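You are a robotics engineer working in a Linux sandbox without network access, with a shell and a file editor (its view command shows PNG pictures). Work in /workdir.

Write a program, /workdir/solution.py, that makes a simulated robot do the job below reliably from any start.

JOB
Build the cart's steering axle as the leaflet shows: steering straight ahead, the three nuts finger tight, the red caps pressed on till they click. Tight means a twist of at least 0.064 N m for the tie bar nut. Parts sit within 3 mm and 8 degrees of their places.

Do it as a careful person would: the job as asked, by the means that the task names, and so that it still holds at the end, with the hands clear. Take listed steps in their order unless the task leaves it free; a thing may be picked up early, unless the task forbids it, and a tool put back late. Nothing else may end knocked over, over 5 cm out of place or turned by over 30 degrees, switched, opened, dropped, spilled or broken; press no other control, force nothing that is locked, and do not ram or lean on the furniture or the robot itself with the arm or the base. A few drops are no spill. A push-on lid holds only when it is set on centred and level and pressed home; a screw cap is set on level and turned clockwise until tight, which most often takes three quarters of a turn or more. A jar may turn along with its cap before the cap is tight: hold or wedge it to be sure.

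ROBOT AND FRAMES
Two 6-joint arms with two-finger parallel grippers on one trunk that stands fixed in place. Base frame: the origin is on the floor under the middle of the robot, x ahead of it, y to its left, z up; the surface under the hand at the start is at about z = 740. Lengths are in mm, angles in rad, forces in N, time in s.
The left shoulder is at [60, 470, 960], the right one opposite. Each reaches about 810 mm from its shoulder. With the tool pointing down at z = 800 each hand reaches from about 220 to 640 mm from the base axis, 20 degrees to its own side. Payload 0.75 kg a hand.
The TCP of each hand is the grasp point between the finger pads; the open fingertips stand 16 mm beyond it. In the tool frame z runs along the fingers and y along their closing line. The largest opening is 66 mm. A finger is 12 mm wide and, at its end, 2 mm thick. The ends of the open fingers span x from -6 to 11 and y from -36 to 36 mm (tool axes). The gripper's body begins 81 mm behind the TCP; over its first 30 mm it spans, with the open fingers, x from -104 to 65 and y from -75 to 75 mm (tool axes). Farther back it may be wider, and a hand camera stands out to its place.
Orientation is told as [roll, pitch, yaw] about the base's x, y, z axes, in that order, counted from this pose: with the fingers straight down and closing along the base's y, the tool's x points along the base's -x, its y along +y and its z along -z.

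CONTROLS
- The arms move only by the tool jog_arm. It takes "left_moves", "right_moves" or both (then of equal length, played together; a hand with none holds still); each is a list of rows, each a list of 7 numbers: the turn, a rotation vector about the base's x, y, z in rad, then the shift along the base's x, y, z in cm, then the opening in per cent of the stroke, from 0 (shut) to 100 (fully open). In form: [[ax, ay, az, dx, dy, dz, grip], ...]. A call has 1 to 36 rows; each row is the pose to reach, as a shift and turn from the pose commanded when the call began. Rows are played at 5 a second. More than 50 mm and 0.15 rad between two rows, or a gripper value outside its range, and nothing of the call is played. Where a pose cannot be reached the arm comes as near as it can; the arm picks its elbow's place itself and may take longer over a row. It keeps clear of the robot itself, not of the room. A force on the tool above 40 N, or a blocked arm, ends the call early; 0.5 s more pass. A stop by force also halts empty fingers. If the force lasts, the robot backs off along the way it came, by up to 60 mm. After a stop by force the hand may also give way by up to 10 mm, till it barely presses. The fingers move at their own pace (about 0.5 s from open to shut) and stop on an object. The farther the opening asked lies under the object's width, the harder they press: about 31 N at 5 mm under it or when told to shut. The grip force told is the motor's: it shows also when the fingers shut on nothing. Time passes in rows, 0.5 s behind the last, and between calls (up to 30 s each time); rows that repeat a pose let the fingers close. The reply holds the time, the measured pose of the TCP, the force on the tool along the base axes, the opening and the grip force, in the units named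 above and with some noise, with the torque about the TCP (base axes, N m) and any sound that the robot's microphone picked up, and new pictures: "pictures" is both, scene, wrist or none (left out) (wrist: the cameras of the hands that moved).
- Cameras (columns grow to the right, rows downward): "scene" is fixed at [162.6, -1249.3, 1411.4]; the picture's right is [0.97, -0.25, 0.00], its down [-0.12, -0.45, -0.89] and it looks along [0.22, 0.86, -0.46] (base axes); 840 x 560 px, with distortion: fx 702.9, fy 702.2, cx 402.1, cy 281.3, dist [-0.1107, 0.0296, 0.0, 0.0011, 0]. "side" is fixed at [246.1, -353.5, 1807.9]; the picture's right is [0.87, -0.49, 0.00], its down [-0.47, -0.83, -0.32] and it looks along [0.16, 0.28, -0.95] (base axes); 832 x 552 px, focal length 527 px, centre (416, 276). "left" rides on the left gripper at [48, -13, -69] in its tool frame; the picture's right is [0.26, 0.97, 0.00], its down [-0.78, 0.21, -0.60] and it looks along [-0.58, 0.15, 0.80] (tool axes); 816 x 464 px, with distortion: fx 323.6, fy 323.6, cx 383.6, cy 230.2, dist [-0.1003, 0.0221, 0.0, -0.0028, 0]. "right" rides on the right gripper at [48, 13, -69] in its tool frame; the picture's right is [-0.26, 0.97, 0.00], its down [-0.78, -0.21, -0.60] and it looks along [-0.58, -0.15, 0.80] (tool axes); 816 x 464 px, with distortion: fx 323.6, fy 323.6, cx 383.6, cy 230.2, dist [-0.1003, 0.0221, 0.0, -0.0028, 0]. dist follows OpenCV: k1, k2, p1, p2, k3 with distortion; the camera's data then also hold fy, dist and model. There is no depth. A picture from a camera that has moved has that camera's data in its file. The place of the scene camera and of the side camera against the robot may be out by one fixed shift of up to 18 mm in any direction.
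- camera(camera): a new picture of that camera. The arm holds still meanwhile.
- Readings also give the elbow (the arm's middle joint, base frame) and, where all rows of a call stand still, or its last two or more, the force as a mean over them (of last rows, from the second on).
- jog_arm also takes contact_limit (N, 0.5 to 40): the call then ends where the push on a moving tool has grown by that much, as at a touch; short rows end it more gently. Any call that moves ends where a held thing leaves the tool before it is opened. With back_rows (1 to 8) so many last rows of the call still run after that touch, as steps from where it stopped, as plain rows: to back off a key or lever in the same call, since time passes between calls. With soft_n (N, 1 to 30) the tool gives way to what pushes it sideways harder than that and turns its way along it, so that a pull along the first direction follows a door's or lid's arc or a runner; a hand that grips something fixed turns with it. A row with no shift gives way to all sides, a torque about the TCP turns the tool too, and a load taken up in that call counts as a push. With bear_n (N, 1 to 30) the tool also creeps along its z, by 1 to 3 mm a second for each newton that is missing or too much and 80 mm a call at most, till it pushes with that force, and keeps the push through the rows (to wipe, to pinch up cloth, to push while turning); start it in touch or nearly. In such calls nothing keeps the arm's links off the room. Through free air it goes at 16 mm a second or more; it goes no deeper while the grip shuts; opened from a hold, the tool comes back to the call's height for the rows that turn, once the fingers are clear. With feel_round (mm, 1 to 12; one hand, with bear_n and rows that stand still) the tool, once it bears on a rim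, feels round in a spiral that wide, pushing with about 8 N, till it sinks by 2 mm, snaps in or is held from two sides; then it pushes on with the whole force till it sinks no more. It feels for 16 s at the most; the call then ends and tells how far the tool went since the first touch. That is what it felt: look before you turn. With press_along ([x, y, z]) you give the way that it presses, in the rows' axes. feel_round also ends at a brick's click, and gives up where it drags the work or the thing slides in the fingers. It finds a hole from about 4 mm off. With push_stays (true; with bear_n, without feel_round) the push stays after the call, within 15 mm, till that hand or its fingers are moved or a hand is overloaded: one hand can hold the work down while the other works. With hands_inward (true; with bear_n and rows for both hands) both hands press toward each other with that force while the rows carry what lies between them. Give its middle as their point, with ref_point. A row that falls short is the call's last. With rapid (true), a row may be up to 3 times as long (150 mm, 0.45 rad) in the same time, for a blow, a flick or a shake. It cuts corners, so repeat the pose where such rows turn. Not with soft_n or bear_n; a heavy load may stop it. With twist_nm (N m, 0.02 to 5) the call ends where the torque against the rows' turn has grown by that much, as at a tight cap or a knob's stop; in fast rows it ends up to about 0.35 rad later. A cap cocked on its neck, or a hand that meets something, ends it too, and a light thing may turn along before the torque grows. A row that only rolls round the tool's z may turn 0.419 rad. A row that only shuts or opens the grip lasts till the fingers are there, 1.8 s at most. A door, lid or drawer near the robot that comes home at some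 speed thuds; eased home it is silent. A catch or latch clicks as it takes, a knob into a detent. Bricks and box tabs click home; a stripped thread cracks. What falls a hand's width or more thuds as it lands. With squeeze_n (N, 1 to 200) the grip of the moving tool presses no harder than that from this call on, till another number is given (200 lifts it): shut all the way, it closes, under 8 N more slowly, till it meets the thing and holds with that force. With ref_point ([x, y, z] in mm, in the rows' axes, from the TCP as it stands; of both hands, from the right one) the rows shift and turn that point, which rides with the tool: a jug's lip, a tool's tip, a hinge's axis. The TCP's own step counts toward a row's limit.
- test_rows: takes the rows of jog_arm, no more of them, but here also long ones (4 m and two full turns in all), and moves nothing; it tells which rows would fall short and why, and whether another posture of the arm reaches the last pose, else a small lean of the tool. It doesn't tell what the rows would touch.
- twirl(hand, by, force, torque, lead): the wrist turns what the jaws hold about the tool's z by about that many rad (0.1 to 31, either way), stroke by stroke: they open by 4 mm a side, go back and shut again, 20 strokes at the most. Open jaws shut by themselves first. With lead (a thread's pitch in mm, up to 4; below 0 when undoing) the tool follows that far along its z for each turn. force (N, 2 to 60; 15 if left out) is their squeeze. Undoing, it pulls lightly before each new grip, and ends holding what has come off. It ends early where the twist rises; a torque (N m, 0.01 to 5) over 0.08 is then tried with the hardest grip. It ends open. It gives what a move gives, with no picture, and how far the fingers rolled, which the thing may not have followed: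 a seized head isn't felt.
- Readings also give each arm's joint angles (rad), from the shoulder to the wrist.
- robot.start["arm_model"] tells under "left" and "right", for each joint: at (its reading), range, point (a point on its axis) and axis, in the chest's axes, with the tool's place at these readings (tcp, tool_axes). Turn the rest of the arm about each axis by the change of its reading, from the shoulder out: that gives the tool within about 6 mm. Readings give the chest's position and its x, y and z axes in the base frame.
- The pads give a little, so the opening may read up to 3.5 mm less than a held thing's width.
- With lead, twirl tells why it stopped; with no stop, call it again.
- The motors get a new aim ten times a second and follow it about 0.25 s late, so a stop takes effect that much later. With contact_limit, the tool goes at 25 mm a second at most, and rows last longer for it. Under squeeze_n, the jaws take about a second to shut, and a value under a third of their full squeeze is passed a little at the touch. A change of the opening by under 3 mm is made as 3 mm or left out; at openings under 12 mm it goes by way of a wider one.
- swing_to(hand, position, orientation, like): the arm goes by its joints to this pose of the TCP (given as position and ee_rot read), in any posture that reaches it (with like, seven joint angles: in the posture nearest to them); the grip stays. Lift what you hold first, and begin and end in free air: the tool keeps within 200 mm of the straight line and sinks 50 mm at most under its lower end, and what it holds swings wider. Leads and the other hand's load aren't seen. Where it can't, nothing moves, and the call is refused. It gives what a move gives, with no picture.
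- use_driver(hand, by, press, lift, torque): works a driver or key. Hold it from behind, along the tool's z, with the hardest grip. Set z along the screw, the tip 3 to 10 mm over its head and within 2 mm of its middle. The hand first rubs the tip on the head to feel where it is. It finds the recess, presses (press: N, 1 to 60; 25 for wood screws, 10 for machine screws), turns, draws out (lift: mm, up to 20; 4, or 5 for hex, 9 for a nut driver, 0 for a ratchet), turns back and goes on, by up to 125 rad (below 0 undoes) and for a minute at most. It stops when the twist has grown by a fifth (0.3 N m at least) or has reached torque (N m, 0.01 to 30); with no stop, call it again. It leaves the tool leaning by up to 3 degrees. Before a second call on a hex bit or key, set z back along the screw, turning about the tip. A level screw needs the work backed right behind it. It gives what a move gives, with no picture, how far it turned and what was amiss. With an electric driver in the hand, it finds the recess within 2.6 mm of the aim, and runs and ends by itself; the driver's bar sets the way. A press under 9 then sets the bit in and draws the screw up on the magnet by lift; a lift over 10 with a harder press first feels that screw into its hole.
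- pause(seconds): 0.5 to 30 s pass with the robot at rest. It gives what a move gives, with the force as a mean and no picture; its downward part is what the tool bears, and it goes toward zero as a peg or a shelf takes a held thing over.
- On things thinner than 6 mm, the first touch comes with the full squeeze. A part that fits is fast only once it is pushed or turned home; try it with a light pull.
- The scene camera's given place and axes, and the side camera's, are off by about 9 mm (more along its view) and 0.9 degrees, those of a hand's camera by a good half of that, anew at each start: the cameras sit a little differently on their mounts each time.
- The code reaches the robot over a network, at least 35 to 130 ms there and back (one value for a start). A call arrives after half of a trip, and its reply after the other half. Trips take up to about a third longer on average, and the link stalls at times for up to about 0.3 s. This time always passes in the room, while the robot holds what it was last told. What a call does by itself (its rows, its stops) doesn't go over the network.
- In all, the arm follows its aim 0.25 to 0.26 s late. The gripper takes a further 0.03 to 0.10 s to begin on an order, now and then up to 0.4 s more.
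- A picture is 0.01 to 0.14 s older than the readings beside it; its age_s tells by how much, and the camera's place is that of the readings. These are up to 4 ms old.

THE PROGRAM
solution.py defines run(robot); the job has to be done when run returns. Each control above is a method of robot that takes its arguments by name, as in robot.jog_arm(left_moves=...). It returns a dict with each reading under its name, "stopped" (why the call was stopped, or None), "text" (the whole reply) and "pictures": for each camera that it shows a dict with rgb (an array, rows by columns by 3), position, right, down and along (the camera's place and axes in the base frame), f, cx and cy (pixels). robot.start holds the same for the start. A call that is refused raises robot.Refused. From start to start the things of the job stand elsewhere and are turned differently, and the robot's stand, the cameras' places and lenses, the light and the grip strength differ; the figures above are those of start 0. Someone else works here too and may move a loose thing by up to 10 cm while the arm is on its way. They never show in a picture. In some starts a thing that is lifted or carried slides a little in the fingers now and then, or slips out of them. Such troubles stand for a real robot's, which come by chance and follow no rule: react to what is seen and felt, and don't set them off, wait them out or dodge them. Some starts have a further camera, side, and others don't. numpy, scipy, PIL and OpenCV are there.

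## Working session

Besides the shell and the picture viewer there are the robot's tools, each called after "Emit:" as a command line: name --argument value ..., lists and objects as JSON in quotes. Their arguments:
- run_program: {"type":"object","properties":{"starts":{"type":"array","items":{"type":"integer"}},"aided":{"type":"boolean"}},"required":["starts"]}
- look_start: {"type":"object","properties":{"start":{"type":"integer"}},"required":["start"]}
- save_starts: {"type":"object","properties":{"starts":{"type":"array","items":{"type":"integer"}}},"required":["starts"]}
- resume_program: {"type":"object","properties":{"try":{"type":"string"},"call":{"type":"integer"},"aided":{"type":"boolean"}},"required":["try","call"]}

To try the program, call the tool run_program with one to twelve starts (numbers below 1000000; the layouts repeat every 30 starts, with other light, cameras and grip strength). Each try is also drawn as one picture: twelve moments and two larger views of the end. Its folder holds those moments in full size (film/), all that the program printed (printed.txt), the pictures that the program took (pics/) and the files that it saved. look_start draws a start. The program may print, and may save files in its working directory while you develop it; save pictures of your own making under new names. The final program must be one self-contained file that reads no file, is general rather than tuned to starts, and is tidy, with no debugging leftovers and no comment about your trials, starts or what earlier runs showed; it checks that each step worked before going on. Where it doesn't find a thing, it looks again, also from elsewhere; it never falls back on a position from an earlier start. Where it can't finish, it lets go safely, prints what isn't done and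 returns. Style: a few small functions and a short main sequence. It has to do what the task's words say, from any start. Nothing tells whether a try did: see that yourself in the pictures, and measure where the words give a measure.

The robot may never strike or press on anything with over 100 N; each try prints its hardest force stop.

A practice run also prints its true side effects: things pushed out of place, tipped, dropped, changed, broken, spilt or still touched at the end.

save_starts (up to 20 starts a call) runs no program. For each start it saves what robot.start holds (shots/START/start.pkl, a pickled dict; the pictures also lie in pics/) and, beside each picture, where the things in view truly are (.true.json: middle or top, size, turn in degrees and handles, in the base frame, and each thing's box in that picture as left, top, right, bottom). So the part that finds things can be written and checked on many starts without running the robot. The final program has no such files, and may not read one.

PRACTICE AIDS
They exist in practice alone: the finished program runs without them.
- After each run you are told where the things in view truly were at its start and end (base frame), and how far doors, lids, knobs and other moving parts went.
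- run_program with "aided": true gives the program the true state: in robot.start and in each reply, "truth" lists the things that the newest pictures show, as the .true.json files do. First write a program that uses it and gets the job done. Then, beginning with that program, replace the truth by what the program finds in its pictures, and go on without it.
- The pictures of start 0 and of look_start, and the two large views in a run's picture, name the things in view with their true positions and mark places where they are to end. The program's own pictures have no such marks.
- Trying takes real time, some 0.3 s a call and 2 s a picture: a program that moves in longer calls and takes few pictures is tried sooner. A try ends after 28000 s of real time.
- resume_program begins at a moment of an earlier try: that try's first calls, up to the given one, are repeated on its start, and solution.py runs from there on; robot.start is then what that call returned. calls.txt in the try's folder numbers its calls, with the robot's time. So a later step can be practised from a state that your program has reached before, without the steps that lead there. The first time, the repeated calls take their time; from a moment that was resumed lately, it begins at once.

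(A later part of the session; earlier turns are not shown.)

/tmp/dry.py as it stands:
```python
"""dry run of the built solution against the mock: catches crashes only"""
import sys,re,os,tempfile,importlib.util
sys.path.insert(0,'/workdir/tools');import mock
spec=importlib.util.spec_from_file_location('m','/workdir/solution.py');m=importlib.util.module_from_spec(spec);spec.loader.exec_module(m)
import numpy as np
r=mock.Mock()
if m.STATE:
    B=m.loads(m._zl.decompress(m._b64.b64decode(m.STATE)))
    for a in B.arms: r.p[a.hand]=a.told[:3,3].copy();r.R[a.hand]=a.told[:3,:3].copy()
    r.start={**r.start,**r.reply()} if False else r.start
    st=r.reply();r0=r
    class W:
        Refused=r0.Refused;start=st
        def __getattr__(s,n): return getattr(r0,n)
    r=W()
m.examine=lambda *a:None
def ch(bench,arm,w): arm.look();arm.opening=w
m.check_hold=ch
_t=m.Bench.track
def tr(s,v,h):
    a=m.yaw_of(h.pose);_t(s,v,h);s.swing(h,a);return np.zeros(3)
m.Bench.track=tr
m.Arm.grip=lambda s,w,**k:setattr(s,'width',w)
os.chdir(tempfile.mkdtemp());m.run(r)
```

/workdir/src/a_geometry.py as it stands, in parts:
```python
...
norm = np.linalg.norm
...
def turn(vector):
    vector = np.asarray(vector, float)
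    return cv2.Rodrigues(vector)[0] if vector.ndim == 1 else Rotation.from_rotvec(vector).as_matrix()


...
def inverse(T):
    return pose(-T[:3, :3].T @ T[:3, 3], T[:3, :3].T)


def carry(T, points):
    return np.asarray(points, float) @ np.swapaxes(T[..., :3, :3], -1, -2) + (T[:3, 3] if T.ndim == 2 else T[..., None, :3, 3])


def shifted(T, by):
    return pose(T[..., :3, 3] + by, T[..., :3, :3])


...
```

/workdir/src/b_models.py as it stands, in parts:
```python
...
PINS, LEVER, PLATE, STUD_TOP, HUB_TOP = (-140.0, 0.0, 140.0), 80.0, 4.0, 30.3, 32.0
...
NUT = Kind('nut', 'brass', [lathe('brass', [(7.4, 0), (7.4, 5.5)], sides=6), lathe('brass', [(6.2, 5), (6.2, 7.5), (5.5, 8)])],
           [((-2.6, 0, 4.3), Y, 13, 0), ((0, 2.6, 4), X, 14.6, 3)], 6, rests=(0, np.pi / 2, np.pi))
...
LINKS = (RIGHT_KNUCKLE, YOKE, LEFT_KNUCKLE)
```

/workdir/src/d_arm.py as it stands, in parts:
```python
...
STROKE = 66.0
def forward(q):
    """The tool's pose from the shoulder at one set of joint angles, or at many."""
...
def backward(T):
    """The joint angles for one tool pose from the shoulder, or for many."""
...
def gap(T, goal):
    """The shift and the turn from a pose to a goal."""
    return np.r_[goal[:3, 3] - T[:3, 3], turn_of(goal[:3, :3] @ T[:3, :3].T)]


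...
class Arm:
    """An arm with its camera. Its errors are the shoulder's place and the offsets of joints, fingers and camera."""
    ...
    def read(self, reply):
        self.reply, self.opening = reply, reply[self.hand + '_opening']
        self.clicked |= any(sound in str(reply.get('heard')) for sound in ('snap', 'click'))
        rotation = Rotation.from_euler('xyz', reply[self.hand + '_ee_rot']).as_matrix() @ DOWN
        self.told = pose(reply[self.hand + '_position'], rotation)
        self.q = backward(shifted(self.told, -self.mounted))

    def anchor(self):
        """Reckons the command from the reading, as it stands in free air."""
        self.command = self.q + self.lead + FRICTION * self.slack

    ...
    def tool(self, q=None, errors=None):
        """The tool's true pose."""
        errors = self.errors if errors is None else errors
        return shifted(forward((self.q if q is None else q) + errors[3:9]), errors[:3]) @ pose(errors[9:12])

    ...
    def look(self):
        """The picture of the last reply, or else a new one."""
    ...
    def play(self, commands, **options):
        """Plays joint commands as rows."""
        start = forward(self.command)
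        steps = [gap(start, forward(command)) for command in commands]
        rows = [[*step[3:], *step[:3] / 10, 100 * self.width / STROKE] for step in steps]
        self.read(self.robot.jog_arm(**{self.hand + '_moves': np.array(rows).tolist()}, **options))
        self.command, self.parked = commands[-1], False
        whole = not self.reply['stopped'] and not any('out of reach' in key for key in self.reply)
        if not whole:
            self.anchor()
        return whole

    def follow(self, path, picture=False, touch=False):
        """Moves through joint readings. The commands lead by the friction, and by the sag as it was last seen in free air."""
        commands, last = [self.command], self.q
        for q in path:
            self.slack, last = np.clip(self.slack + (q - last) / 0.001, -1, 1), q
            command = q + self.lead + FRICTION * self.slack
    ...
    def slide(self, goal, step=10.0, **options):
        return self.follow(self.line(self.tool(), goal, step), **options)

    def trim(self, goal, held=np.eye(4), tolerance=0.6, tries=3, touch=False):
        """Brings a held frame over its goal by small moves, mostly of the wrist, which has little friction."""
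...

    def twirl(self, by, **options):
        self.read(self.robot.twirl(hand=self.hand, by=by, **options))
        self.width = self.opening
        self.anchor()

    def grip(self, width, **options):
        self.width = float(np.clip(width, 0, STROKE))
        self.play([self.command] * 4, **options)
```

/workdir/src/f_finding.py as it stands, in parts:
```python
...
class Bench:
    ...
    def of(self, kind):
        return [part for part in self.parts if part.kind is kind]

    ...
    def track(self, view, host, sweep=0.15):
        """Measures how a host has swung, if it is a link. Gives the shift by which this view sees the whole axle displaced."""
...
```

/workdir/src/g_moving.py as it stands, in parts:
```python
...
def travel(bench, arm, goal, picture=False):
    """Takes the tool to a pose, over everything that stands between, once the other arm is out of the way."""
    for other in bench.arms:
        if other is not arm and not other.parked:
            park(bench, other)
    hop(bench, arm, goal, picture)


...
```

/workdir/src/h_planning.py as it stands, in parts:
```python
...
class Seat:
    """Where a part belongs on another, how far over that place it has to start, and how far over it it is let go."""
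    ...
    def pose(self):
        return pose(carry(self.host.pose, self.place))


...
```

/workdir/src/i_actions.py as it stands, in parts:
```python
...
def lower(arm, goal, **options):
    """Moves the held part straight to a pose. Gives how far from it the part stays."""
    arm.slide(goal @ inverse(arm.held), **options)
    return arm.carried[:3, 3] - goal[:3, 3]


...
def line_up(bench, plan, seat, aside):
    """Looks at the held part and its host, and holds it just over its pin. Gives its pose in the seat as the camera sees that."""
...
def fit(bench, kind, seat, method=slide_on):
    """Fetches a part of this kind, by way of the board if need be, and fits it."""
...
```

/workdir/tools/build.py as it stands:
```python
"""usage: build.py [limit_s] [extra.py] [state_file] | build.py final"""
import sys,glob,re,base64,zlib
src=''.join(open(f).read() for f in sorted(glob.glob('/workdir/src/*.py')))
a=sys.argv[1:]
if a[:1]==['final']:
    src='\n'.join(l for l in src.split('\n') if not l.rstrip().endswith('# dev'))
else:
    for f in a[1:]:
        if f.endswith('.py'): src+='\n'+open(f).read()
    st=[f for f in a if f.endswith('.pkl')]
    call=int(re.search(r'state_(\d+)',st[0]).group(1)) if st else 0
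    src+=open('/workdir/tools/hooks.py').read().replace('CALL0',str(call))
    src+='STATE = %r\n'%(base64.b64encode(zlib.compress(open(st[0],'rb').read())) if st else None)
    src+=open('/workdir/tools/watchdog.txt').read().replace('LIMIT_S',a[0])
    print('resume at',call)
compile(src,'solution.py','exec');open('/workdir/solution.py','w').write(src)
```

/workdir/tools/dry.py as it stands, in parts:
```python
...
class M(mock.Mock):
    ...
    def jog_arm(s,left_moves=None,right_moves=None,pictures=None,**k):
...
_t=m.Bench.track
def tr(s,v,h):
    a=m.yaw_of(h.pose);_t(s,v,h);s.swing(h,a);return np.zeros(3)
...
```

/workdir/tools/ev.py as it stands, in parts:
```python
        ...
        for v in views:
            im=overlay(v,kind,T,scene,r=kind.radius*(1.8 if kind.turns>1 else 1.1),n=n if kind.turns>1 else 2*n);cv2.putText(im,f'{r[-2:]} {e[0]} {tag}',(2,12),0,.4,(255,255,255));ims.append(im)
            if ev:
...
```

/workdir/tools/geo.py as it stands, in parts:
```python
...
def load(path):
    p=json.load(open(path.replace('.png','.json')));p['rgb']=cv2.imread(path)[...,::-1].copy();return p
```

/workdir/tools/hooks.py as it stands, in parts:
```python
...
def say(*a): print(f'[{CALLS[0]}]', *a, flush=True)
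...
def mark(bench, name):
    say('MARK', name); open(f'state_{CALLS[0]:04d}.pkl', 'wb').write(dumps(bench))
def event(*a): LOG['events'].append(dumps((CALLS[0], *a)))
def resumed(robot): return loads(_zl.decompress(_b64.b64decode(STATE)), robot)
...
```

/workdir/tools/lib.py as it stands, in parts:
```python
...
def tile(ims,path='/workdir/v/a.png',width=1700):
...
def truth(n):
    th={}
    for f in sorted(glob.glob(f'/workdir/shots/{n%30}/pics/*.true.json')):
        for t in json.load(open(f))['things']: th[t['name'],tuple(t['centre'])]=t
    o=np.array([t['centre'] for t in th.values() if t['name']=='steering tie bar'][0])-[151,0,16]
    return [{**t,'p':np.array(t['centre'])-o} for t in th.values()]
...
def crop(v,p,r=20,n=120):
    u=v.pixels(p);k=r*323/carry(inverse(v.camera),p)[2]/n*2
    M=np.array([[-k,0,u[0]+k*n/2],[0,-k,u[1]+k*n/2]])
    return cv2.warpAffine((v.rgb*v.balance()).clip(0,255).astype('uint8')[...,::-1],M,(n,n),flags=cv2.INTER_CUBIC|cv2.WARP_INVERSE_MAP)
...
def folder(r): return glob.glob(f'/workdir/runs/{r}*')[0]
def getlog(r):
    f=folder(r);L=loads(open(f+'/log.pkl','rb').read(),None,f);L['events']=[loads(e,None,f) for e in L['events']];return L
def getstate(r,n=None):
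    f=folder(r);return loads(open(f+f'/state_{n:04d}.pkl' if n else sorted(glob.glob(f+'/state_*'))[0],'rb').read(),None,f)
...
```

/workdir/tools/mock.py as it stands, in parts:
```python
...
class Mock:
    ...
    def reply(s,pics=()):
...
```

View /workdir/v/a.png

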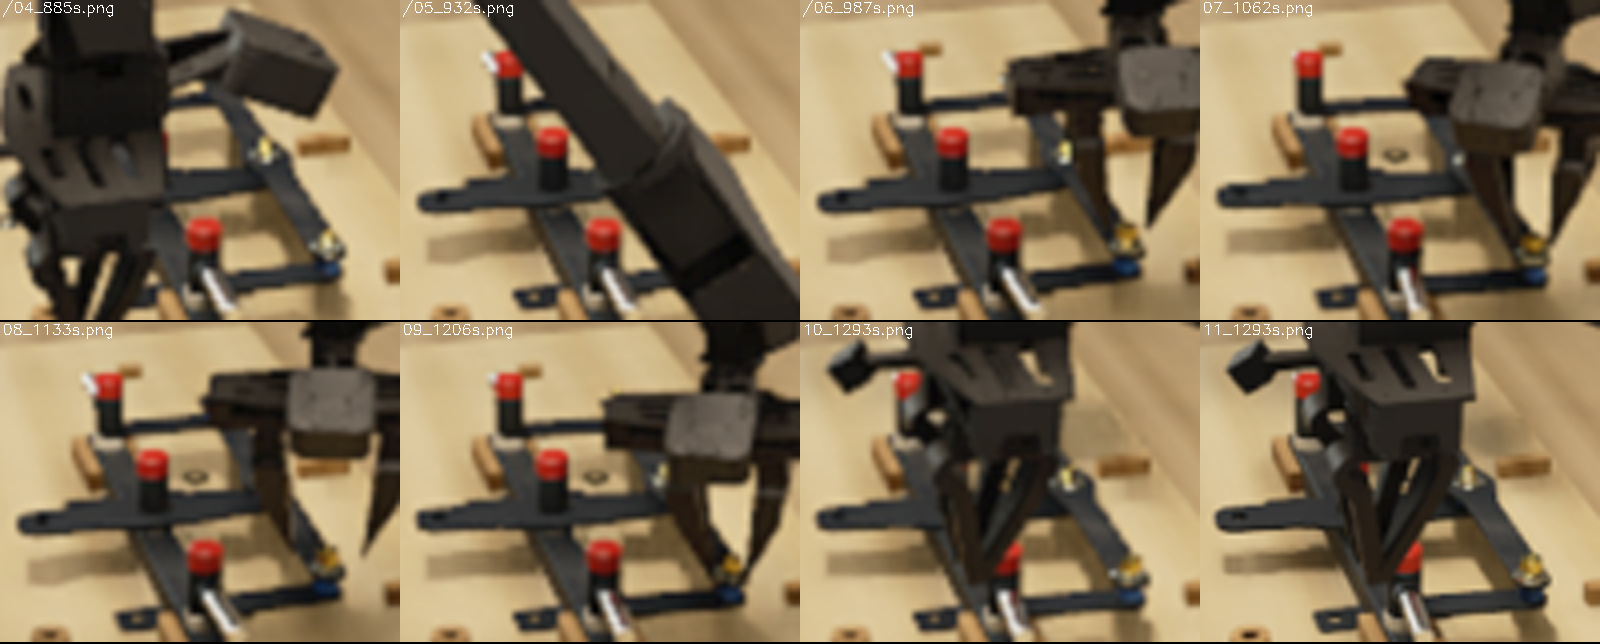

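```bash
cd /workdir && python3 - <<'E'
exec(open('tools/lib.py').read())
for n in (0,1,4):
  for t in truth(n):
    if 'nut' in t['name'] or 'washer' in t['name'] or 'pin' in t['name']: print(n,{k:v for k,v in t.items() if k!='box'})
b=getstate('017_start0',497)
for a in b.arms: print(a.hand,a.mounted,a.errors)
E
cat tools/watchdog.txt; cat tools/mock.py
```

```text
0 {'name': 'tie bar washer', 'centre': [385.0, -282.0, 762.0], 'size': [21.0, 21.0, 2.0], 'yaw': -90.0, 'tilt': 0, 'foot_top_z': [761.0, 763.0], 'p': array([ -45., -232.,   10.])}
0 {'name': 'tie bar washer', 'centre': [385.0, -334.0, 762.0], 'size': [21.0, 21.0, 2.0], 'yaw': -90.0, 'tilt': 0, 'foot_top_z': [761.0, 763.0], 'p': array([ -45., -284.,   10.])}
0 {'name': 'tie bar washer', 'centre': [385.0, -386.0, 762.0], 'size': [21.0, 21.0, 2.0], 'yaw': -90.0, 'tilt': 0, 'foot_top_z': [761.0, 763.0], 'p': array([ -45., -336.,   10.])}
0 {'name': 'drawbar pin', 'centre': [286.0, -177.0, 762.0], 'size': [20.0, 20.0, 44.0], 'yaw': -132.0, 'tilt': 0, 'foot_top_z': [740.0, 784.0], 'p': array([-144., -127.,   10.])}
0 {'name': 'tie bar nut', 'centre': [410.0, -542.0, 744.0], 'size': [15.0, 13.0, 8.0], 'yaw': 70.0, 'tilt': 0, 'foot_top_z': [740.0, 748.0], 'p': array([ -20., -492.,   -8.])}
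0 {'name': 'kingpin cap', 'centre': [527.0, 36.0, 759.0], 'size': [22.0, 22.0, 14.0], 'yaw': -104.0, 'tilt': 0, 'foot_top_z': [752.0, 766.0], 'p': array([97., 86.,  7.])}
1 {'name': 'tie bar washer', 'centre': [385.0, -282.0, 762.0], 'size': [21.0, 21.0, 2.0], 'yaw': -90.0, 'tilt': 0, 'foot_top_z': [761.0, 763.0], 'p': array([ -45., -232.,   10.])}
1 {'name': 'tie bar washer', 'centre': [385.0, -334.0, 762.0], 'size': [21.0, 21.0, 2.0], 'yaw': -90.0, 'tilt': 0, 'foot_top_z': [761.0, 763.0], 'p': array([ -45., -284.,   10.])}
1 {'name': 'tie bar washer', 'centre': [385.0, -386.0, 762.0], 'size': [21.0, 21.0, 2.0], 'yaw': -90.0, 'tilt': 0, 'foot_top_z': [761.0, 763.0], 'p': array([ -45., -336.,   10.])}
1 {'name': 'drawbar pin', 'centre': [317.0, -234.0, 774.0], 'size': [20.0, 20.0, 44.0], 'yaw': -69.0, 'tilt': 0, 'foot_top_z': [752.0, 796.0], 'p': array([-113., -184.,   22.])}
1 {'name': 'tie bar nut', 'centre': [307.0, -411.0, 756.0], 'size': [15.0, 13.0, 8.0], 'yaw': 76.0, 'tilt': 0, 'foot_top_z': [752.0, 760.0], 'p': array([-123., -361.,    4.])}
1 {'name': 'kingpin cap', 'centre': [523.0, 174.0, 759.0], 'size': [22.0, 22.0, 14.0], 'yaw': -74.0, 'tilt': 0, 'foot_top_z': [752.0, 766.0], 'p': array([ 93., 224.,   7.])}
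4 {'name': 'tie bar washer', 'centre': [385.0, -282.0, 762.0], 'size': [21.0, 21.0, 2.0], 'yaw': -90.0, 'tilt': 0, 'foot_top_z': [761.0, 763.0], 'p': array([ -45., -232.,   10.])}
4 {'name': 'tie bar washer', 'centre': [385.0, -334.0, 762.0], 'size': [21.0, 21.0, 2.0], 'yaw': -90.0, 'tilt': 0, 'foot_top_z': [761.0, 763.0], 'p': array([ -45., -284.,   10.])}
4 {'name': 'tie bar washer', 'centre': [385.0, -386.0, 762.0], 'size': [21.0, 21.0, 2.0], 'yaw': -90.0, 'tilt': 0, 'foot_top_z': [761.0, 763.0], 'p': array([ -45., -336.,   10.])}
4 {'name': 'drawbar pin', 'centre': [283.0, -248.0, 762.0], 'size': [20.0, 20.0, 44.0], 'yaw': -74.0, 'tilt': 0, 'foot_top_z': [740.0, 784.0], 'p': array([-147., -198.,   10.])}
4 {'name': 'tie bar nut', 'centre': [275.0, -325.0, 744.0], 'size': [15.0, 13.0, 8.0], 'yaw': -31.0, 'tilt': 180, 'foot_top_z': [740.0, 748.0], 'p': array([-155., -275.,   -8.])}
4 {'name': 'kingpin cap', 'centre': [263.0, 87.0, 747.0], 'size': [22.0, 22.0, 14.0], 'yaw': -26.0, 'tilt': 180, 'foot_top_z': [740.0, 754.0], 'p': array([-167.,  137.,   -5.])}
right [  59.9 -470.1  960. ] [-370.48 -420.51  208.33    0.02    0.01   -0.     -0.04   -0.01   -0.08    0.4     0.68   -0.76   -0.57   -3.05    8.26    0.     -0.      0.02]
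left [ 59.9 469.9 960. ] [-368.85  517.36  208.22   -0.02    0.01   -0.      0.06   -0.     -0.      0.36   -0.17   -0.17   -3.14   -1.49   -7.7     0.      0.      0.01]

import threading as _th, os as _os, sys as _sys, time as _time, ctypes as _ct
_plain_run = run
def run(robot, limit=LIMIT_S):
    main = _th.get_ident(); done = _th.Event()
    def dog():
        if not done.wait(limit):
            print('WATCHDOG', flush=True)
            _ct.pythonapi.PyThreadState_SetAsyncExc(_ct.c_ulong(main), _ct.py_object(KeyboardInterrupt))
            if not done.wait(90): _os._exit(3)
    _th.Thread(target=dog, daemon=True).start()
    t = _time.time()
    try: _plain_run(robot)
    finally:
        done.set(); print('real s', round(_time.time() - t), 'cpu s', round(_time.process_time()))
"""Kinematic stand-in: only to catch crashes and endless loops."""
import sys, pickle, os, importlib.util, numpy as np, tempfile
from scipy.spatial.transform import Rotation as Rot
R0=np.diag([-1.,1,-1])
class Mock:
    class Refused(Exception): pass
    def __init__(s):
        s.start=pickle.load(open('/workdir/shots/0/start.pkl','rb'));s.n=0
        s.p={h:np.array(s.start[h+'_position']) for h in('left','right')}
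        s.R={h:Rot.from_euler('xyz',s.start[h+'_ee_rot']).as_matrix()@R0 for h in s.p};s.g={h:66. for h in s.p}
    def reply(s,pics=()):
        s.n+=1;o={k:v for k,v in s.start.items() if k not in('pictures','arm_model')}
        for h in s.p:
            o[h+'_position']=list(s.p[h]);o[h+'_ee_rot']=list(Rot.from_matrix(s.R[h]@R0).as_euler('xyz'));o[h+'_opening']=s.g[h]
        o['pictures']={c:dict(s.start['pictures'][c]) for c in pics}
        for c,p in o['pictures'].items():
            D=s.R[c]@(Rot.from_euler('xyz',s.start[c+'_ee_rot']).as_matrix()@R0).T
            p['position']=s.p[c]+D@(np.array(p['position'])-s.start[c+'_position'])
            for k in('right','down','along'): p[k]=D@p[k]
        return o
    def jog_arm(s,left_moves=None,right_moves=None,pictures=None,**k):
        hs=[]
        for h,rows in(('left',left_moves),('right',right_moves)):
            if rows is None: continue
            a=np.array([[0]*7]+rows,float);assert 1<=len(rows)<=36,len(rows)
            if not k.get('rapid'): assert np.linalg.norm(np.diff(a[:,3:6],axis=0),axis=1).max()<=5.0001
            assert 0<=a[:,6].min() and a[:,6].max()<=100
            s.p[h]=s.p[h]+a[-1,3:6]*10;s.R[h]=Rot.from_rotvec(a[-1,:3]).as_matrix()@s.R[h];s.g[h]=a[-1,6]*.66;hs.append(h)
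        return s.reply(hs if pictures else ())
    def camera(s,camera): return s.reply([camera])
    def pause(s,**k): return s.reply()
    def twirl(s,**k): return s.reply()
    def test_rows(s,**k): return s.reply()
    def swing_to(s,**k): return s.reply()
if __name__=='__main__':
    spec=importlib.util.spec_from_file_location('m',os.path.abspath(sys.argv[1]));m=importlib.util.module_from_spec(spec);spec.loader.exec_module(m)
    with tempfile.TemporaryDirectory() as d:
        os.chdir(d);r=Mock();m.run(r);print('mock calls',r.n)
```

```bash
cd /workdir && python3 - <<'E'
exec(open('tools/lib.py').read())
L=getlog('018_start0');f=folder('018_start0');ims=[];seen=set()
for e in L['events']:
    if e[2] is NUT:
        _,tag,kind,T,views,parts,i=e
        v=views[-1];im=crop(v,carry(T,NUT.middle),16,280);cv2.putText(im,f'{e[0]} {tag}',(2,12),0,.5,(255,255,255));ims.append(im)
tile(ims)
E
```

```text
(no output)
```

View /workdir/v/a.png

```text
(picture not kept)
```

```bash
cd /workdir
python3 - <<'E'
exec(open('tools/lib.py').read())
for n in range(30):
  print(n,[(t['p'].astype(int).tolist(),t['tilt']) for t in truth(n) if 'pin' in t['name'] and 'cap' not in t['name']],[(t['p'].astype(int).tolist(),t['tilt']) for t in truth(n) if 'nut' in t['name']])
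print(pickle.load(open('shots/0/start.pkl','rb'))['arm_model']['right']['range'])
E
```

```text
0 [([-144, -127, 10], 0)] [([-20, -492, -8], 0)]
1 [([-113, -184, 22], 0)] [([-123, -361, 4], 0)]
2 [([-150, -297, 10], 0)] [([179, -325, 4], 0)]
3 [([-146, -288, 10], 0)] [([-129, -439, -8], 0)]
4 [([-147, -198, 10], 0)] [([-155, -275, -8], 180)]
5 [([-147, -277, 10], 0)] [([36, -280, 4], 0)]
6 [([-146, -25, 10], 0)] [([67, -357, 4], 0)]
7 [([2, -230, 22], 0)] [([-86, -291, 4], 0)]
8 [([-98, -146, 22], 0)] [([-12, -334, 4], 0)]
9 [([-123, -149, 22], 0)] [([0, -437, -8], 0)]
10 [([-152, 9, 10], 0)] [([121, -439, -8], 0)]
11 [([-136, -142, 22], 0)] [([103, -358, 4], 0)]
12 [([-151, -64, 10], 0)] [([166, -445, -8], 0)]
13 [([-125, -138, 22], 0)] [([24, -366, 4], 0)]
14 [([-147, -102, 10], 0)] [([-3, -250, 4], 0)]
15 [([73, -184, 22], 0)] [([12, -304, 4], 0)]
16 [([-88, -180, 22], 0)] [([166, -242, 4], 0)]
17 [([-144, -224, 10], 0)] [([-4, -267, 4], 0)]
18 [([-143, -196, 10], 0)] [([-86, -435, -8], 0)]
19 [([-127, -171, 22], 0)] [([-104, -431, -8], 0)]
20 [([-97, -154, 22], 0)] [([-118, -386, 4], 0)]
21 [([-9, -199, 22], 0)] [([10, -478, -8], 0)]
22 [([-97, -94, 22], 0)] [([3, -366, 4], 0)]
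23 [([-149, -142, 10], 0)] [([175, -234, 4], 0)]
24 [([-40, -195, 22], 0)] [([-87, -337, 4], 0)]
25 [([-142, -206, 10], 0)] [([-97, -409, 4], 0)]
26 [([-152, 59, 10], 0)] [([9, -249, 4], 0)]
27 [([-84, -206, 22], 0)] [([23, -389, 4], 0)]
28 [([-136, -186, 22], 0)] [([-9, -356, 4], 0)]
29 [([-149, -61, 10], 0)] [([80, -303, 4], 0)]
[[-3.05433, 3.05433], [-1.81514, 1.22173], [0.0, 0.0], [0.03491, 3.10669], [-3.05433, 3.05433], [-1.8326, 2.19911], [-3.05433, 3.05433]]
```

```bash
cd /workdir && python3 - <<'E'
import re
def sub(f,a,b,n=1):
    s=open(f).read();assert s.count(a)>=1,(f,a);open(f,'w').write(s.replace(a,b) if n==0 else s.replace(a,b,n))
sub('src/d_arm.py','''        start = forward(self.command)
        steps = [gap(start, forward(command)) for command in commands]
        rows = [[*step[3:], *step[:3] / 10, 100 * self.width / STROKE] for step in steps]
        self.read(self.robot.jog_arm(**{self.hand + '_moves': np.array(rows).tolist()}, **options))
        self.command, self.parked = commands[-1], False
''','''        start = forward(self.command)
        return self.send([gap(start, forward(command)) for command in commands], commands[-1], **options)

    def roll(self, by, sink=0.0, step=0.4, **options):
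        """Rolls the hand round its own axis, along which it sinks meanwhile."""
        start, shares = forward(self.command), np.linspace(0, 1, int(abs(by) / step) + 2)[1:]
        self.slack[5] = np.sign(by)
        return self.send(np.outer(shares, np.outer([sink, by], start[:3, 2])), backward(start @ pose(Z * sink, turn(Z * by))), **options)

    def send(self, steps, command, **options):
        """Plays shifts and turns that end at a joint command. Tells whether nothing stopped them."""
        rows = [[*step[3:], *step[:3] / 10, 100 * self.width / STROKE] for step in steps]
        self.read(self.robot.jog_arm(**{self.hand + '_moves': np.array(rows).tolist()}, **options))
        self.command, self.parked = command, False
''')
sub('src/d_arm.py','''    def twirl(self, by, **options):
        self.read(self.robot.twirl(hand=self.hand, by=by, **options))
        self.width = self.opening
        self.anchor()

''','')
sub('src/d_arm.py','''        self.play([self.command] * 4, **options)
''','''        self.play([self.command] * 4, **options)

''')
E
cat > tools/x4.py <<'E'
def tru(arm):
    return [(t['name'][-6:], t['centre'], t['yaw'], t['tilt']) for t in arm.reply.get('truth', []) if ('nut' in t['name'] or 'washer' in t['name']) and t['centre'][2] > 790]

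def nut_test(bench, plan, seat):
    arm, nut = plan.arm, plan.arm.load
    tip = pose(Z * 17.8)
    def tell(t): say(t, carry(arm.tool(), Z * 15.8) - goal[:3, 3], 'q5', round(arm.q[5], 2), arm.reply[arm.hand + '_force'], 'tz', arm.reply[arm.hand + '_torque'][2], arm.opening, arm.reply[arm.hand + '_gripper_force'], 't', arm.reply['time_s'])
    travel(bench, arm, shifted(plan.goal, Z * (seat.rise + 20)) @ inverse(arm.held))
    goal = line_up(bench, plan, seat, np.zeros(3))
    say('held', arm.held[:3, 3], tru(arm))
    lower(arm, shifted(goal, Z * (seat.rise - 6)), touch=True); tell('set')
    start = arm.q[5]
    arm.roll(2.62 - start, 1.0, twist_nm=0.15); tell('first')
    total = arm.q[5] - start
    low = arm.tool()
    arm.slide(shifted(low, Z * 9), touch=True); tell('pulled')
    arm.slide(low, touch=True); tell('back')
    arm.load = None
    stops = 0
    for i in range(13):
        height = max(7.6 - total * 1.25 / 2 / np.pi, 0)
        nut.pose = shifted(seat.pose, Z * height)
        arm.grip(22)
        arm.roll(-np.pi / 3 * int((arm.q[5] + 2.7) * 3 / np.pi if not stops else 2), pictures='wrist')
        view = arm.look()
        shift = bench.track(view, seat.host, 0.06)
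        goal = shifted(seat.pose, shift)
        event('seat', NUT, shifted(goal, Z * height), [view], bench.parts, bench.parts.index(nut))
        tell(f'open h={height:.1f} total={total:.1f} {tru(arm)}')
        if stops == 3: break
        want = pose(goal[:3, 3] + Z * max(height, 1.0), arm.tool()[:3, :3])
        if norm(gap(arm.tool() @ tip, want)[:3]) > 1.3:
            arm.slide(want @ inverse(tip)); arm.trim(want, tip, 1.0, 2); tell('moved')
        arm.grip(0); tell('shut')
        start = arm.q[5]
        if stops: whole = arm.roll(1.5, 0, 0.07, twist_nm=0.15)
        else: whole = arm.roll(np.pi * 5 / 3, 1.0, twist_nm=0.15)
        total += arm.q[5] - start; stops += not whole
        tell(f'rolled {arm.q[5] - start:.2f}')
    nut.pose, nut.seat = seat.pose, seat
    arm.slide(shifted(arm.tool(), Z * 40), picture=True); say(tru(arm))
    event('seat', NUT, goal, [arm.look()], bench.parts, bench.parts.index(nut))

def run(robot):
    bench = resumed(robot)
    links = [bench.of(k)[0] for k in LINKS]
    for link in (links[0], links[2], links[1]):
        fit(bench, NUT, Seat(link, (LEVER, 0, 20), STUD_TOP - 20), nut_test)
    mark(bench, 'end')
E
sed -i 's/^def tr(s,v,h):/def tr(s,v,h,*x):/' tools/dry.py
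python3 tools/build.py 1800 tools/x4.py runs/017_start0/state_0497.pkl && timeout 500 python3 tools/dry.py | cut -c1-200 | head -60
```

```text
resume at 497
[497] MARK nut
[500] plan right 0.3 True [  79.96 -137.33   52.7 ] tilt 0
[503] at grasp [-0.  0. -0.  0.  0.  0.]
[504] gripped [-0.  0. -0.  0.  0.  0.] 0.0 of 13.0
[507] track right knuckle 0.04 [-0.01 -0.08 -0.08] 2.8
[508] lined up [0. 0.] [-0.   0.  13.8  0.   0.  -0. ]
[508] held [ 0.8  0.  17.3] []
[509] set [0.4  0.69 5.8 ] q5 -0.41 [0.7, -0.2, -0.4] tz 0.01 0.0 0.0 t 0.0
[510] first [1.94 0.84 4.8 ] q5 2.62 [0.7, -0.2, -0.4] tz 0.01 0.0 0.0 t 0.0
[511] pulled [ 1.94  0.84 13.8 ] q5 2.62 [0.7, -0.2, -0.4] tz 0.01 0.0 0.0 t 0.0
[512] back [1.94 0.84 4.8 ] q5 2.62 [0.7, -0.2, -0.4] tz 0.01 0.0 0.0 t 0.0
[514] track right knuckle 0.07 [-0.12  0.54 -0.02] -7.1
[514] open h=7.0 total=3.0 [] [1.64 0.11 4.8 ] q5 -2.62 [0.7, -0.2, -0.4] tz 0.01 22.000000000000004 0.0 t 0.0
[515] moved [0. 0. 9.] q5 -2.62 [0.7, -0.2, -0.4] tz 0.01 22.000000000000004 0.0 t 0.0
[516] shut [0. 0. 9.] q5 -2.62 [0.7, -0.2, -0.4] tz 0.01 0.0 0.0 t 0.0
[517] rolled 5.24 [0.01 0.6  8.72] q5 2.62 [0.7, -0.2, -0.4] tz 0.01 0.0 0.0 t 0.0
[519] track right knuckle 0.08 [ 0.11  0.39 -0.  ] 3.7
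[519] open h=6.0 total=8.3 [] [-0.29 -0.13  8.72] q5 -2.61 [0.7, -0.2, -0.4] tz 0.01 22.000000000000004 0.0 t 0.0
[520] shut [-0.29 -0.13  8.72] q5 -2.61 [0.7, -0.2, -0.4] tz 0.01 0.0 0.0 t 0.0
[521] rolled 5.23 [-0.28  0.48  8.45] q5 2.62 [0.7, -0.2, -0.4] tz 0.01 0.0 0.0 t 0.0
[523] track right knuckle 0.08 [-0.25  0.85 -0.13] 2.8
[523] open h=4.9 total=13.5 [] [-0.58 -0.25  8.45] q5 -2.61 [0.7, -0.2, -0.4] tz 0.01 22.000000000000004 0.0 t 0.0
[524] moved [-0.31 -0.08  6.92] q5 -2.61 [0.7, -0.2, -0.4] tz 0.01 22.000000000000004 0.0 t 0.0
[525] shut [-0.31 -0.08  6.92] q5 -2.61 [0.7, -0.2, -0.4] tz 0.01 0.0 0.0 t 0.0
[526] rolled 5.23 [0.24 0.81 6.17] q5 2.62 [0.7, -0.2, -0.4] tz 0.01 0.0 0.0 t 0.0
[528] track right knuckle 0.05 [ 0.21 -0.17  0.05] -5.9
[528] open h=3.9 total=18.7 [] [-0.07  0.08  6.17] q5 -2.61 [0.7, -0.2, -0.4] tz 0.01 22.000000000000004 0.0 t 0.0
[529] shut [-0.07  0.08  6.17] q5 -2.61 [0.7, -0.2, -0.4] tz 0.01 0.0 0.0 t 0.0
[530] rolled 5.23 [0.48 0.97 5.43] q5 2.62 [0.7, -0.2, -0.4] tz 0.01 0.0 0.0 t 0.0
[532] track right knuckle 0.06 [ 0.3  -0.02  0.03] -0.2
[532] open h=2.8 total=24.0 [] [0.17 0.24 5.43] q5 -2.61 [0.7, -0.2, -0.4] tz 0.01 22.000000000000004 0.0 t 0.0
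[533] shut [0.17 0.24 5.43] q5 -2.61 [0.7, -0.2, -0.4] tz 0.01 0.0 0.0 t 0.0
[534] rolled 5.23 [0.71 1.13 4.68] q5 2.62 [0.7, -0.2, -0.4] tz 0.01 0.0 0.0 t 0.0
[536] track right knuckle 0.08 [ 0.8   0.12 -0.  ] -0.4
[536] open h=1.8 total=29.2 [] [0.4  0.4  4.68] q5 -2.61 [0.7, -0.2, -0.4] tz 0.01 22.000000000000004 0.0 t 0.0
[537] shut [0.4  0.4  4.68] q5 -2.61 [0.7, -0.2, -0.4] tz 0.01 0.0 0.0 t 0.0
[538] rolled 5.23 [0.94 1.28 3.92] q5 2.62 [0.7, -0.2, -0.4] tz 0.01 0.0 0.0 t 0.0
[540] track right knuckle 0.06 [0.47 0.05 0.  ] -7.4
[540] open h=0.8 total=34.4 [] [0.63 0.55 3.92] q5 -2.61 [0.7, -0.2, -0.4] tz 0.01 22.000000000000004 0.0 t 0.0
[541] shut [0.63 0.55 3.92] q5 -2.61 [0.7, -0.2, -0.4] tz 0.01 0.0 0.0 t 0.0
[542] rolled 5.23 [1.17 1.43 3.17] q5 2.62 [0.7, -0.2, -0.4] tz 0.01 0.0 0.0 t 0.0
[544] track right knuckle 0.03 [-0.16  0.58  0.06] -6.5
[544] open h=0.0 total=39.7 [] [0.86 0.7  3.17] q5 -2.61 [0.7, -0.2, -0.4] tz 0.01 22.000000000000004 0.0 t 0.0
[545] shut [0.86 0.7  3.17] q5 -2.61 [0.7, -0.2, -0.4] tz 0.01 0.0 0.0 t 0.0
[546] rolled 5.23 [1.39 1.59 2.4 ] q5 2.62 [0.7, -0.2, -0.4] tz 0.01 0.0 0.0 t 0.0
[548] track right knuckle 0.08 [-0.18  1.17  0.02] 2.6
[548] open h=0.0 total=44.9 [] [1.08 0.86 2.4 ] q5 -2.61 [0.7, -0.2, -0.4] tz 0.01 22.000000000000004 0.0 t 0.0
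[549] moved [0.17 0.29 3.  ] q5 -2.61 [0.7, -0.2, -0.4] tz 0.01 22.000000000000004 0.0 t 0.0
[550] shut [0.17 0.29 3.  ] q5 -2.61 [0.7, -0.2, -0.4] tz 0.01 0.0 0.0 t 0.0
[551] rolled 5.23 [0.66 1.14 2.77] q5 2.62 [0.7, -0.2, -0.4] tz 0.01 0.0 0.0 t 0.0
[553] track right knuckle 0.05 [-0.68  0.74  0.12] -7.8
[553] open h=0.0 total=50.1 [] [0.35 0.41 2.77] q5 -2.61 [0.7, -0.2, -0.4] tz 0.01 22.000000000000004 0.0 t 0.0
[554] shut [0.35 0.41 2.77] q5 -2.61 [0.7, -0.2, -0.4] tz 0.01 0.0 0.0 t 0.0
[555] rolled 5.23 [0.85 1.26 2.54] q5 2.62 [0.7, -0.2, -0.4] tz 0.01 0.0 0.0 t 0.0
[557] track right knuckle 0.06 [-0.68  0.89  0.1 ] -7.1
[557] open h=0.0 total=55.4 [] [0.54 0.53 2.54] q5 -2.61 [0.7, -0.2, -0.4] tz 0.01 22.000000000000004 0.0 t 0.0
[558] shut [0.54 0.53 2.54] q5 -2.61 [0.7, -0.2, -0.4] tz 0.01 0.0 0.0 t 0.0
[559] rolled 5.23 [1.03 1.39 2.32] q5 2.62 [0.7, -0.2, -0.4] tz 0.01 0.0 0.0 t 0.0
[561] track right knuckle 0.05 [-0.53  0.75  0.07] -6.8
[561] open h=0.0 total=60.6 [] [0.72 0.66 2.32] q5 -2.61 [0.7, -0.2, -0.4] tz 0.01 22.000000000000004 0.0 t 0.0Traceback (most recent call last):
  File "/workdir/solution.py", line 1679, in run
    try: _inner_run(Counted(robot))
         ~~~~~~~~~~^^^^^^^^^^^^^^^^
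  File "/workdir/solution.py", line 1601, in run
    fit(bench, NUT, Seat(link, (LEVER, 0, 20), STUD_TOP - 20), nut_test)
    ~~~^^^^^^^^^^^^^^^^^^^^^^^^^^^^^^^^^^^^^^^^^^^^^^^^^^^^^^^^^^^^^^^^^
  File "/workdir/solution.py", line 1547, in fit
    method(bench, plan, seat)
    ~~~~~~^^^^^^^^^^^^^^^^^^^
  File "/workdir/solution.py", line 1582, in nut_test
    tell(f'open h={height:.1f} total={total:.1f} {tru(arm)}')
    ~~~~^^^^^^^^^^^^^^^^^^^^^^^^^^^^^^^^^^^^^^^^^^^^^^^^^^^^^
  File "/workdir/solution.py", line 1560, in tell
    def tell(t): say(t, carry(arm.tool(), Z * 15.8) - goal[:3, 3], 'q5', round(arm.q[5], 2), arm.reply[arm.hand + '_force'], 'tz', arm.reply[arm.hand + '_torque'][2], arm.opening, arm.reply[arm.hand + '_gripper_force'], 't', arm.reply['time_s'])
                 ~~~^^^^^^^^^^^^^^^^^^^^^^^^^^^^^^^^^^^^^^^^^^^^^^^^^^^^^^^^^^^^^^^^^^^^^^^^^^^^^^^^^^^^^^^^^^^^^^^^^^^^^^^^^^^^^^^^^^^^^^^^^^^^^^^^^^^^^^^^^^^^^^^^^^^^^^^^^^^^^^^^^^^^^^^^^^^^^^^^^^^^^^^^^^^^^^^^^^^^^^^^^^^^^^^^^^^^^^^^^^^^^^^^^
  File "/workdir/solution.py", line 1621, in say
    def say(*a): print(f'[{CALLS[0]}]', *a, flush=True)
                 ~~~~~^^^^^^^^^^^^^^^^^^^^^^^^^^^^^^^^^
BrokenPipeError: [Errno 32] Broken pipe
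Exception ignored on flushing sys.stdout:
BrokenPipeError: [Errno 32] Broken pipe
```

```bash
cd /workdir && sed -i 's/tip = pose(Z \* 17.8)/tip = pose((*-arm.errors[9:11], 17.8))/; s/carry(arm.tool(), Z \* 15.8) - goal/carry(arm.tool() @ tip, -2 * Z) - goal/' tools/x4.py && python3 tools/build.py 1800 tools/x4.py runs/017_start0/state_0497.pkl && timeout 500 python3 tools/dry.py | cut -c1-200 | tail -3
```

```text
resume at 497
[727] []
[727] MARK end
real s 17 cpu s 23
```

Emit:
resume_program --try "017_start0" --call 497 --aided true

```text
start 0: the program ran to its end; ended at 1650 s after 367 calls; force stops 2, the hardest at 40 N; side effects: none; picture: runs/019_start0/film.png
truly, at the start (base frame, mm): left steering knuckle middle [553.0, 240.0, 768.0], turned 54.0 degrees; right steering knuckle middle [601.0, -301.0, 768.0], turned 23.0 degrees; steering yoke middle [551.0, -456.0, 768.0], turned 80.0 degrees; steering tie bar middle [581.0, -50.0, 768.0], turned -90.0 degrees; thrust collar middle [397.0, 170.0, 756.0], turned 20.0 degrees; link spacer middle [361.0, 127.0, 757.0], turned -2.0 degrees; tie bar washer middle [385.0, -282.0, 762.0], turned -90.0 degrees; thrust collar middle [304.0, 253.0, 756.0], turned 137.0 degrees; link spacer middle [392.0, 262.0, 757.0], turned 93.0 degrees; tie bar washer middle [385.0, -334.0, 762.0], turned -90.0 degrees; thrust collar middle [315.0, 322.0, 756.0], turned -114.0 degrees; link spacer middle [433.0, 384.0, 748.0], turned 178.0 degrees; tie bar washer middle [385.0, -386.0, 762.0], turned -90.0 degrees; drawbar pin middle [286.0, -177.0, 762.0], turned -132.0 degrees; tie bar nut middle [410.0, -542.0, 744.0], turned 70.0 degrees; kingpin cap middle [527.0, 36.0, 759.0], turned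 -104.0 degrees
truly, at the end (base frame, mm): left steering knuckle middle [398.0, 180.0, 800.0], turned -18.0 degrees; right steering knuckle middle [454.0, -115.0, 800.0], turned -15.0 degrees; steering yoke middle [414.0, -7.0, 801.0], turned -16.0 degrees; steering tie bar middle [438.0, 71.0, 801.0], turned -90.0 degrees; thrust collar middle [412.0, 135.0, 781.0], turned 23.0 degrees; tie bar washer middle [437.0, 211.0, 804.0], turned -22.0 degrees; tie bar washer middle [438.0, -68.0, 804.0], turned -64.0 degrees; thrust collar middle [417.0, -145.0, 781.0], turned -156.0 degrees; tie bar washer middle [437.0, 72.0, 804.0], turned 83.0 degrees; drawbar pin middle [278.0, -174.0, 762.0], turned -123.0 degrees; tie bar nut middle [438.0, -68.0, 813.0], turned -53.0 degrees; kingpin cap middle [417.0, -145.0, 825.0], turned -144.0 degrees; tie bar nut middle [487.0, -46.0, 756.0], turned -16.0 degrees; kingpin cap middle [412.0, 135.0, 825.0], turned 136.0 degrees; tie bar nut middle [439.0, 178.0, 809.0], turned 31.0 degrees; kingpin cap middle [415.0, -5.0, 825.0], turned 126.0 degrees
0, 800.0], 'size': [77.0, 99.0, 32.0], 'yaw': -18.0, 'tilt': 1, 'foot_top_z': [784.0, 817.0]}, {'name': 'right steering knuckle', 'centre': [454.0, -115.0, 800.0], 'size': [77.0, 99.0, 32.0], 'yaw': -15.0, 'tilt': 1, 'foot_top_z': [783.0, 817.0]}, {'name': 'steering yoke', 'centre': [414.0, -7.0, 801.0], 'size': [46.0, 182.0, 32.0], 'yaw': -16.0, 'tilt': 1, 'foot_top_z': [784.0, 819.0]}, {'name': 'steering tie bar', 'centre': [438.0, 71.0, 801.0], 'size': [303.0, 34.0, 4.0], 'yaw': -90.0, 'tilt': 1, 'foot_top_z': [799.0, 803.0]}, {'name': 'tie bar washer', 'centre': [437.0, 211.0, 804.0], 'size': [21.0, 21.0, 2.0], 'yaw': -22.0, 'tilt': 1, 'foot_top_z': [803.0, 805.0]}, {'name':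 'link spacer', 'centre': [438.0, -68.0, 794.0], 'size': [16.0, 15.0, 10.0], 'yaw': 93.0, 'tilt': 1, 'foot_top_z': [789.0, 799.0]}, {'name': 'tie bar washer', 'centre': [438.0, -68.0, 804.0], 'size': [21.0, 21.0, 2.0], 'yaw': -64.0, 'tilt': 1, 'foot_top_z': [803.0, 805.0]}, {'name': 'thrust collar', 'centre': [417.0, -145.0, 781.0], 'size': [25.0, 24.0, 8.0], 'yaw': -156.0, 'tilt': 1, 'foot_top_z': [777.0, 785.0]}, {'name': 'tie bar washer', 'centre': [437.0, 72.0, 804.0], 'size': [21.0, 21.0, 2.0], 'yaw': 83.0, 'tilt': 1, 'foot_top_z': [803.0, 805.0]}, {'name': 'drawbar pin', 'centre': [278.0, -174.0, 762.0], 'size': [20.0, 20.0, 44.0], 'yaw': -123.0, 'tilt': 0, 'foot_top_z': [740.0, 784.0]}, {'name': 'tie bar nut', 'centre': [438.0, -68.0, 813.0], 'size': [15.0, 13.0, 8.0], 'yaw': -53.0, 'tilt': 1, 'foot_top_z': [809.0, 817.0]}, {'name': 'kingpin cap', 'centre': [417.0, -145.0, 825.0], 'size': [22.0, 22.0, 14.0], 'yaw': -144.0, 'tilt': 0, 'foot_top_z': [818.0, 832.0]}, {'name': 'tie bar nut', 'centre': [487.0, -46.0, 756.0], 'size': [15.0, 13.0, 8.0], 'yaw': -16.0, 'tilt': 0, 'foot_top_z': [752.0, 760.0]}, {'name': 'kingpin cap', 'centre': [412.0, 135.0, 825.0], 'size': [22.0, 22.0, 14.0], 'yaw': 136.0, 'tilt': 0, 'foot_top_z': [818.0, 832.0]}, {'name': 'tie bar nut', 'centre': [439.0, 178.0, 809.0], 'size': [15.0, 13.0, 8.0], 'yaw': 31.0, 'tilt': 90, 'foot_top_z': [799.0, 819.0]}, {'name': 'kingpin cap', 'centre': [415.0, -5.0, 825.0], 'size': [22.0, 22.0, 14.0], 'yaw': 126.0, 'tilt': 0, 'foot_top_z': [818.0, 832.0]}]
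[864] [('washer', [437.0, 211.0, 804.0], -22.0, 1), ('washer', [438.0, -68.0, 804.0], -64.0, 1), ('washer', [437.0, 72.0, 804.0], 83.0, 1), ('ar nut', [438.0, -68.0, 813.0], -53.0, 1), ('ar nut', [439.0, 178.0, 809.0], 31.0, 90)]
[864] MARK end
real s 1481 cpu s 30
```

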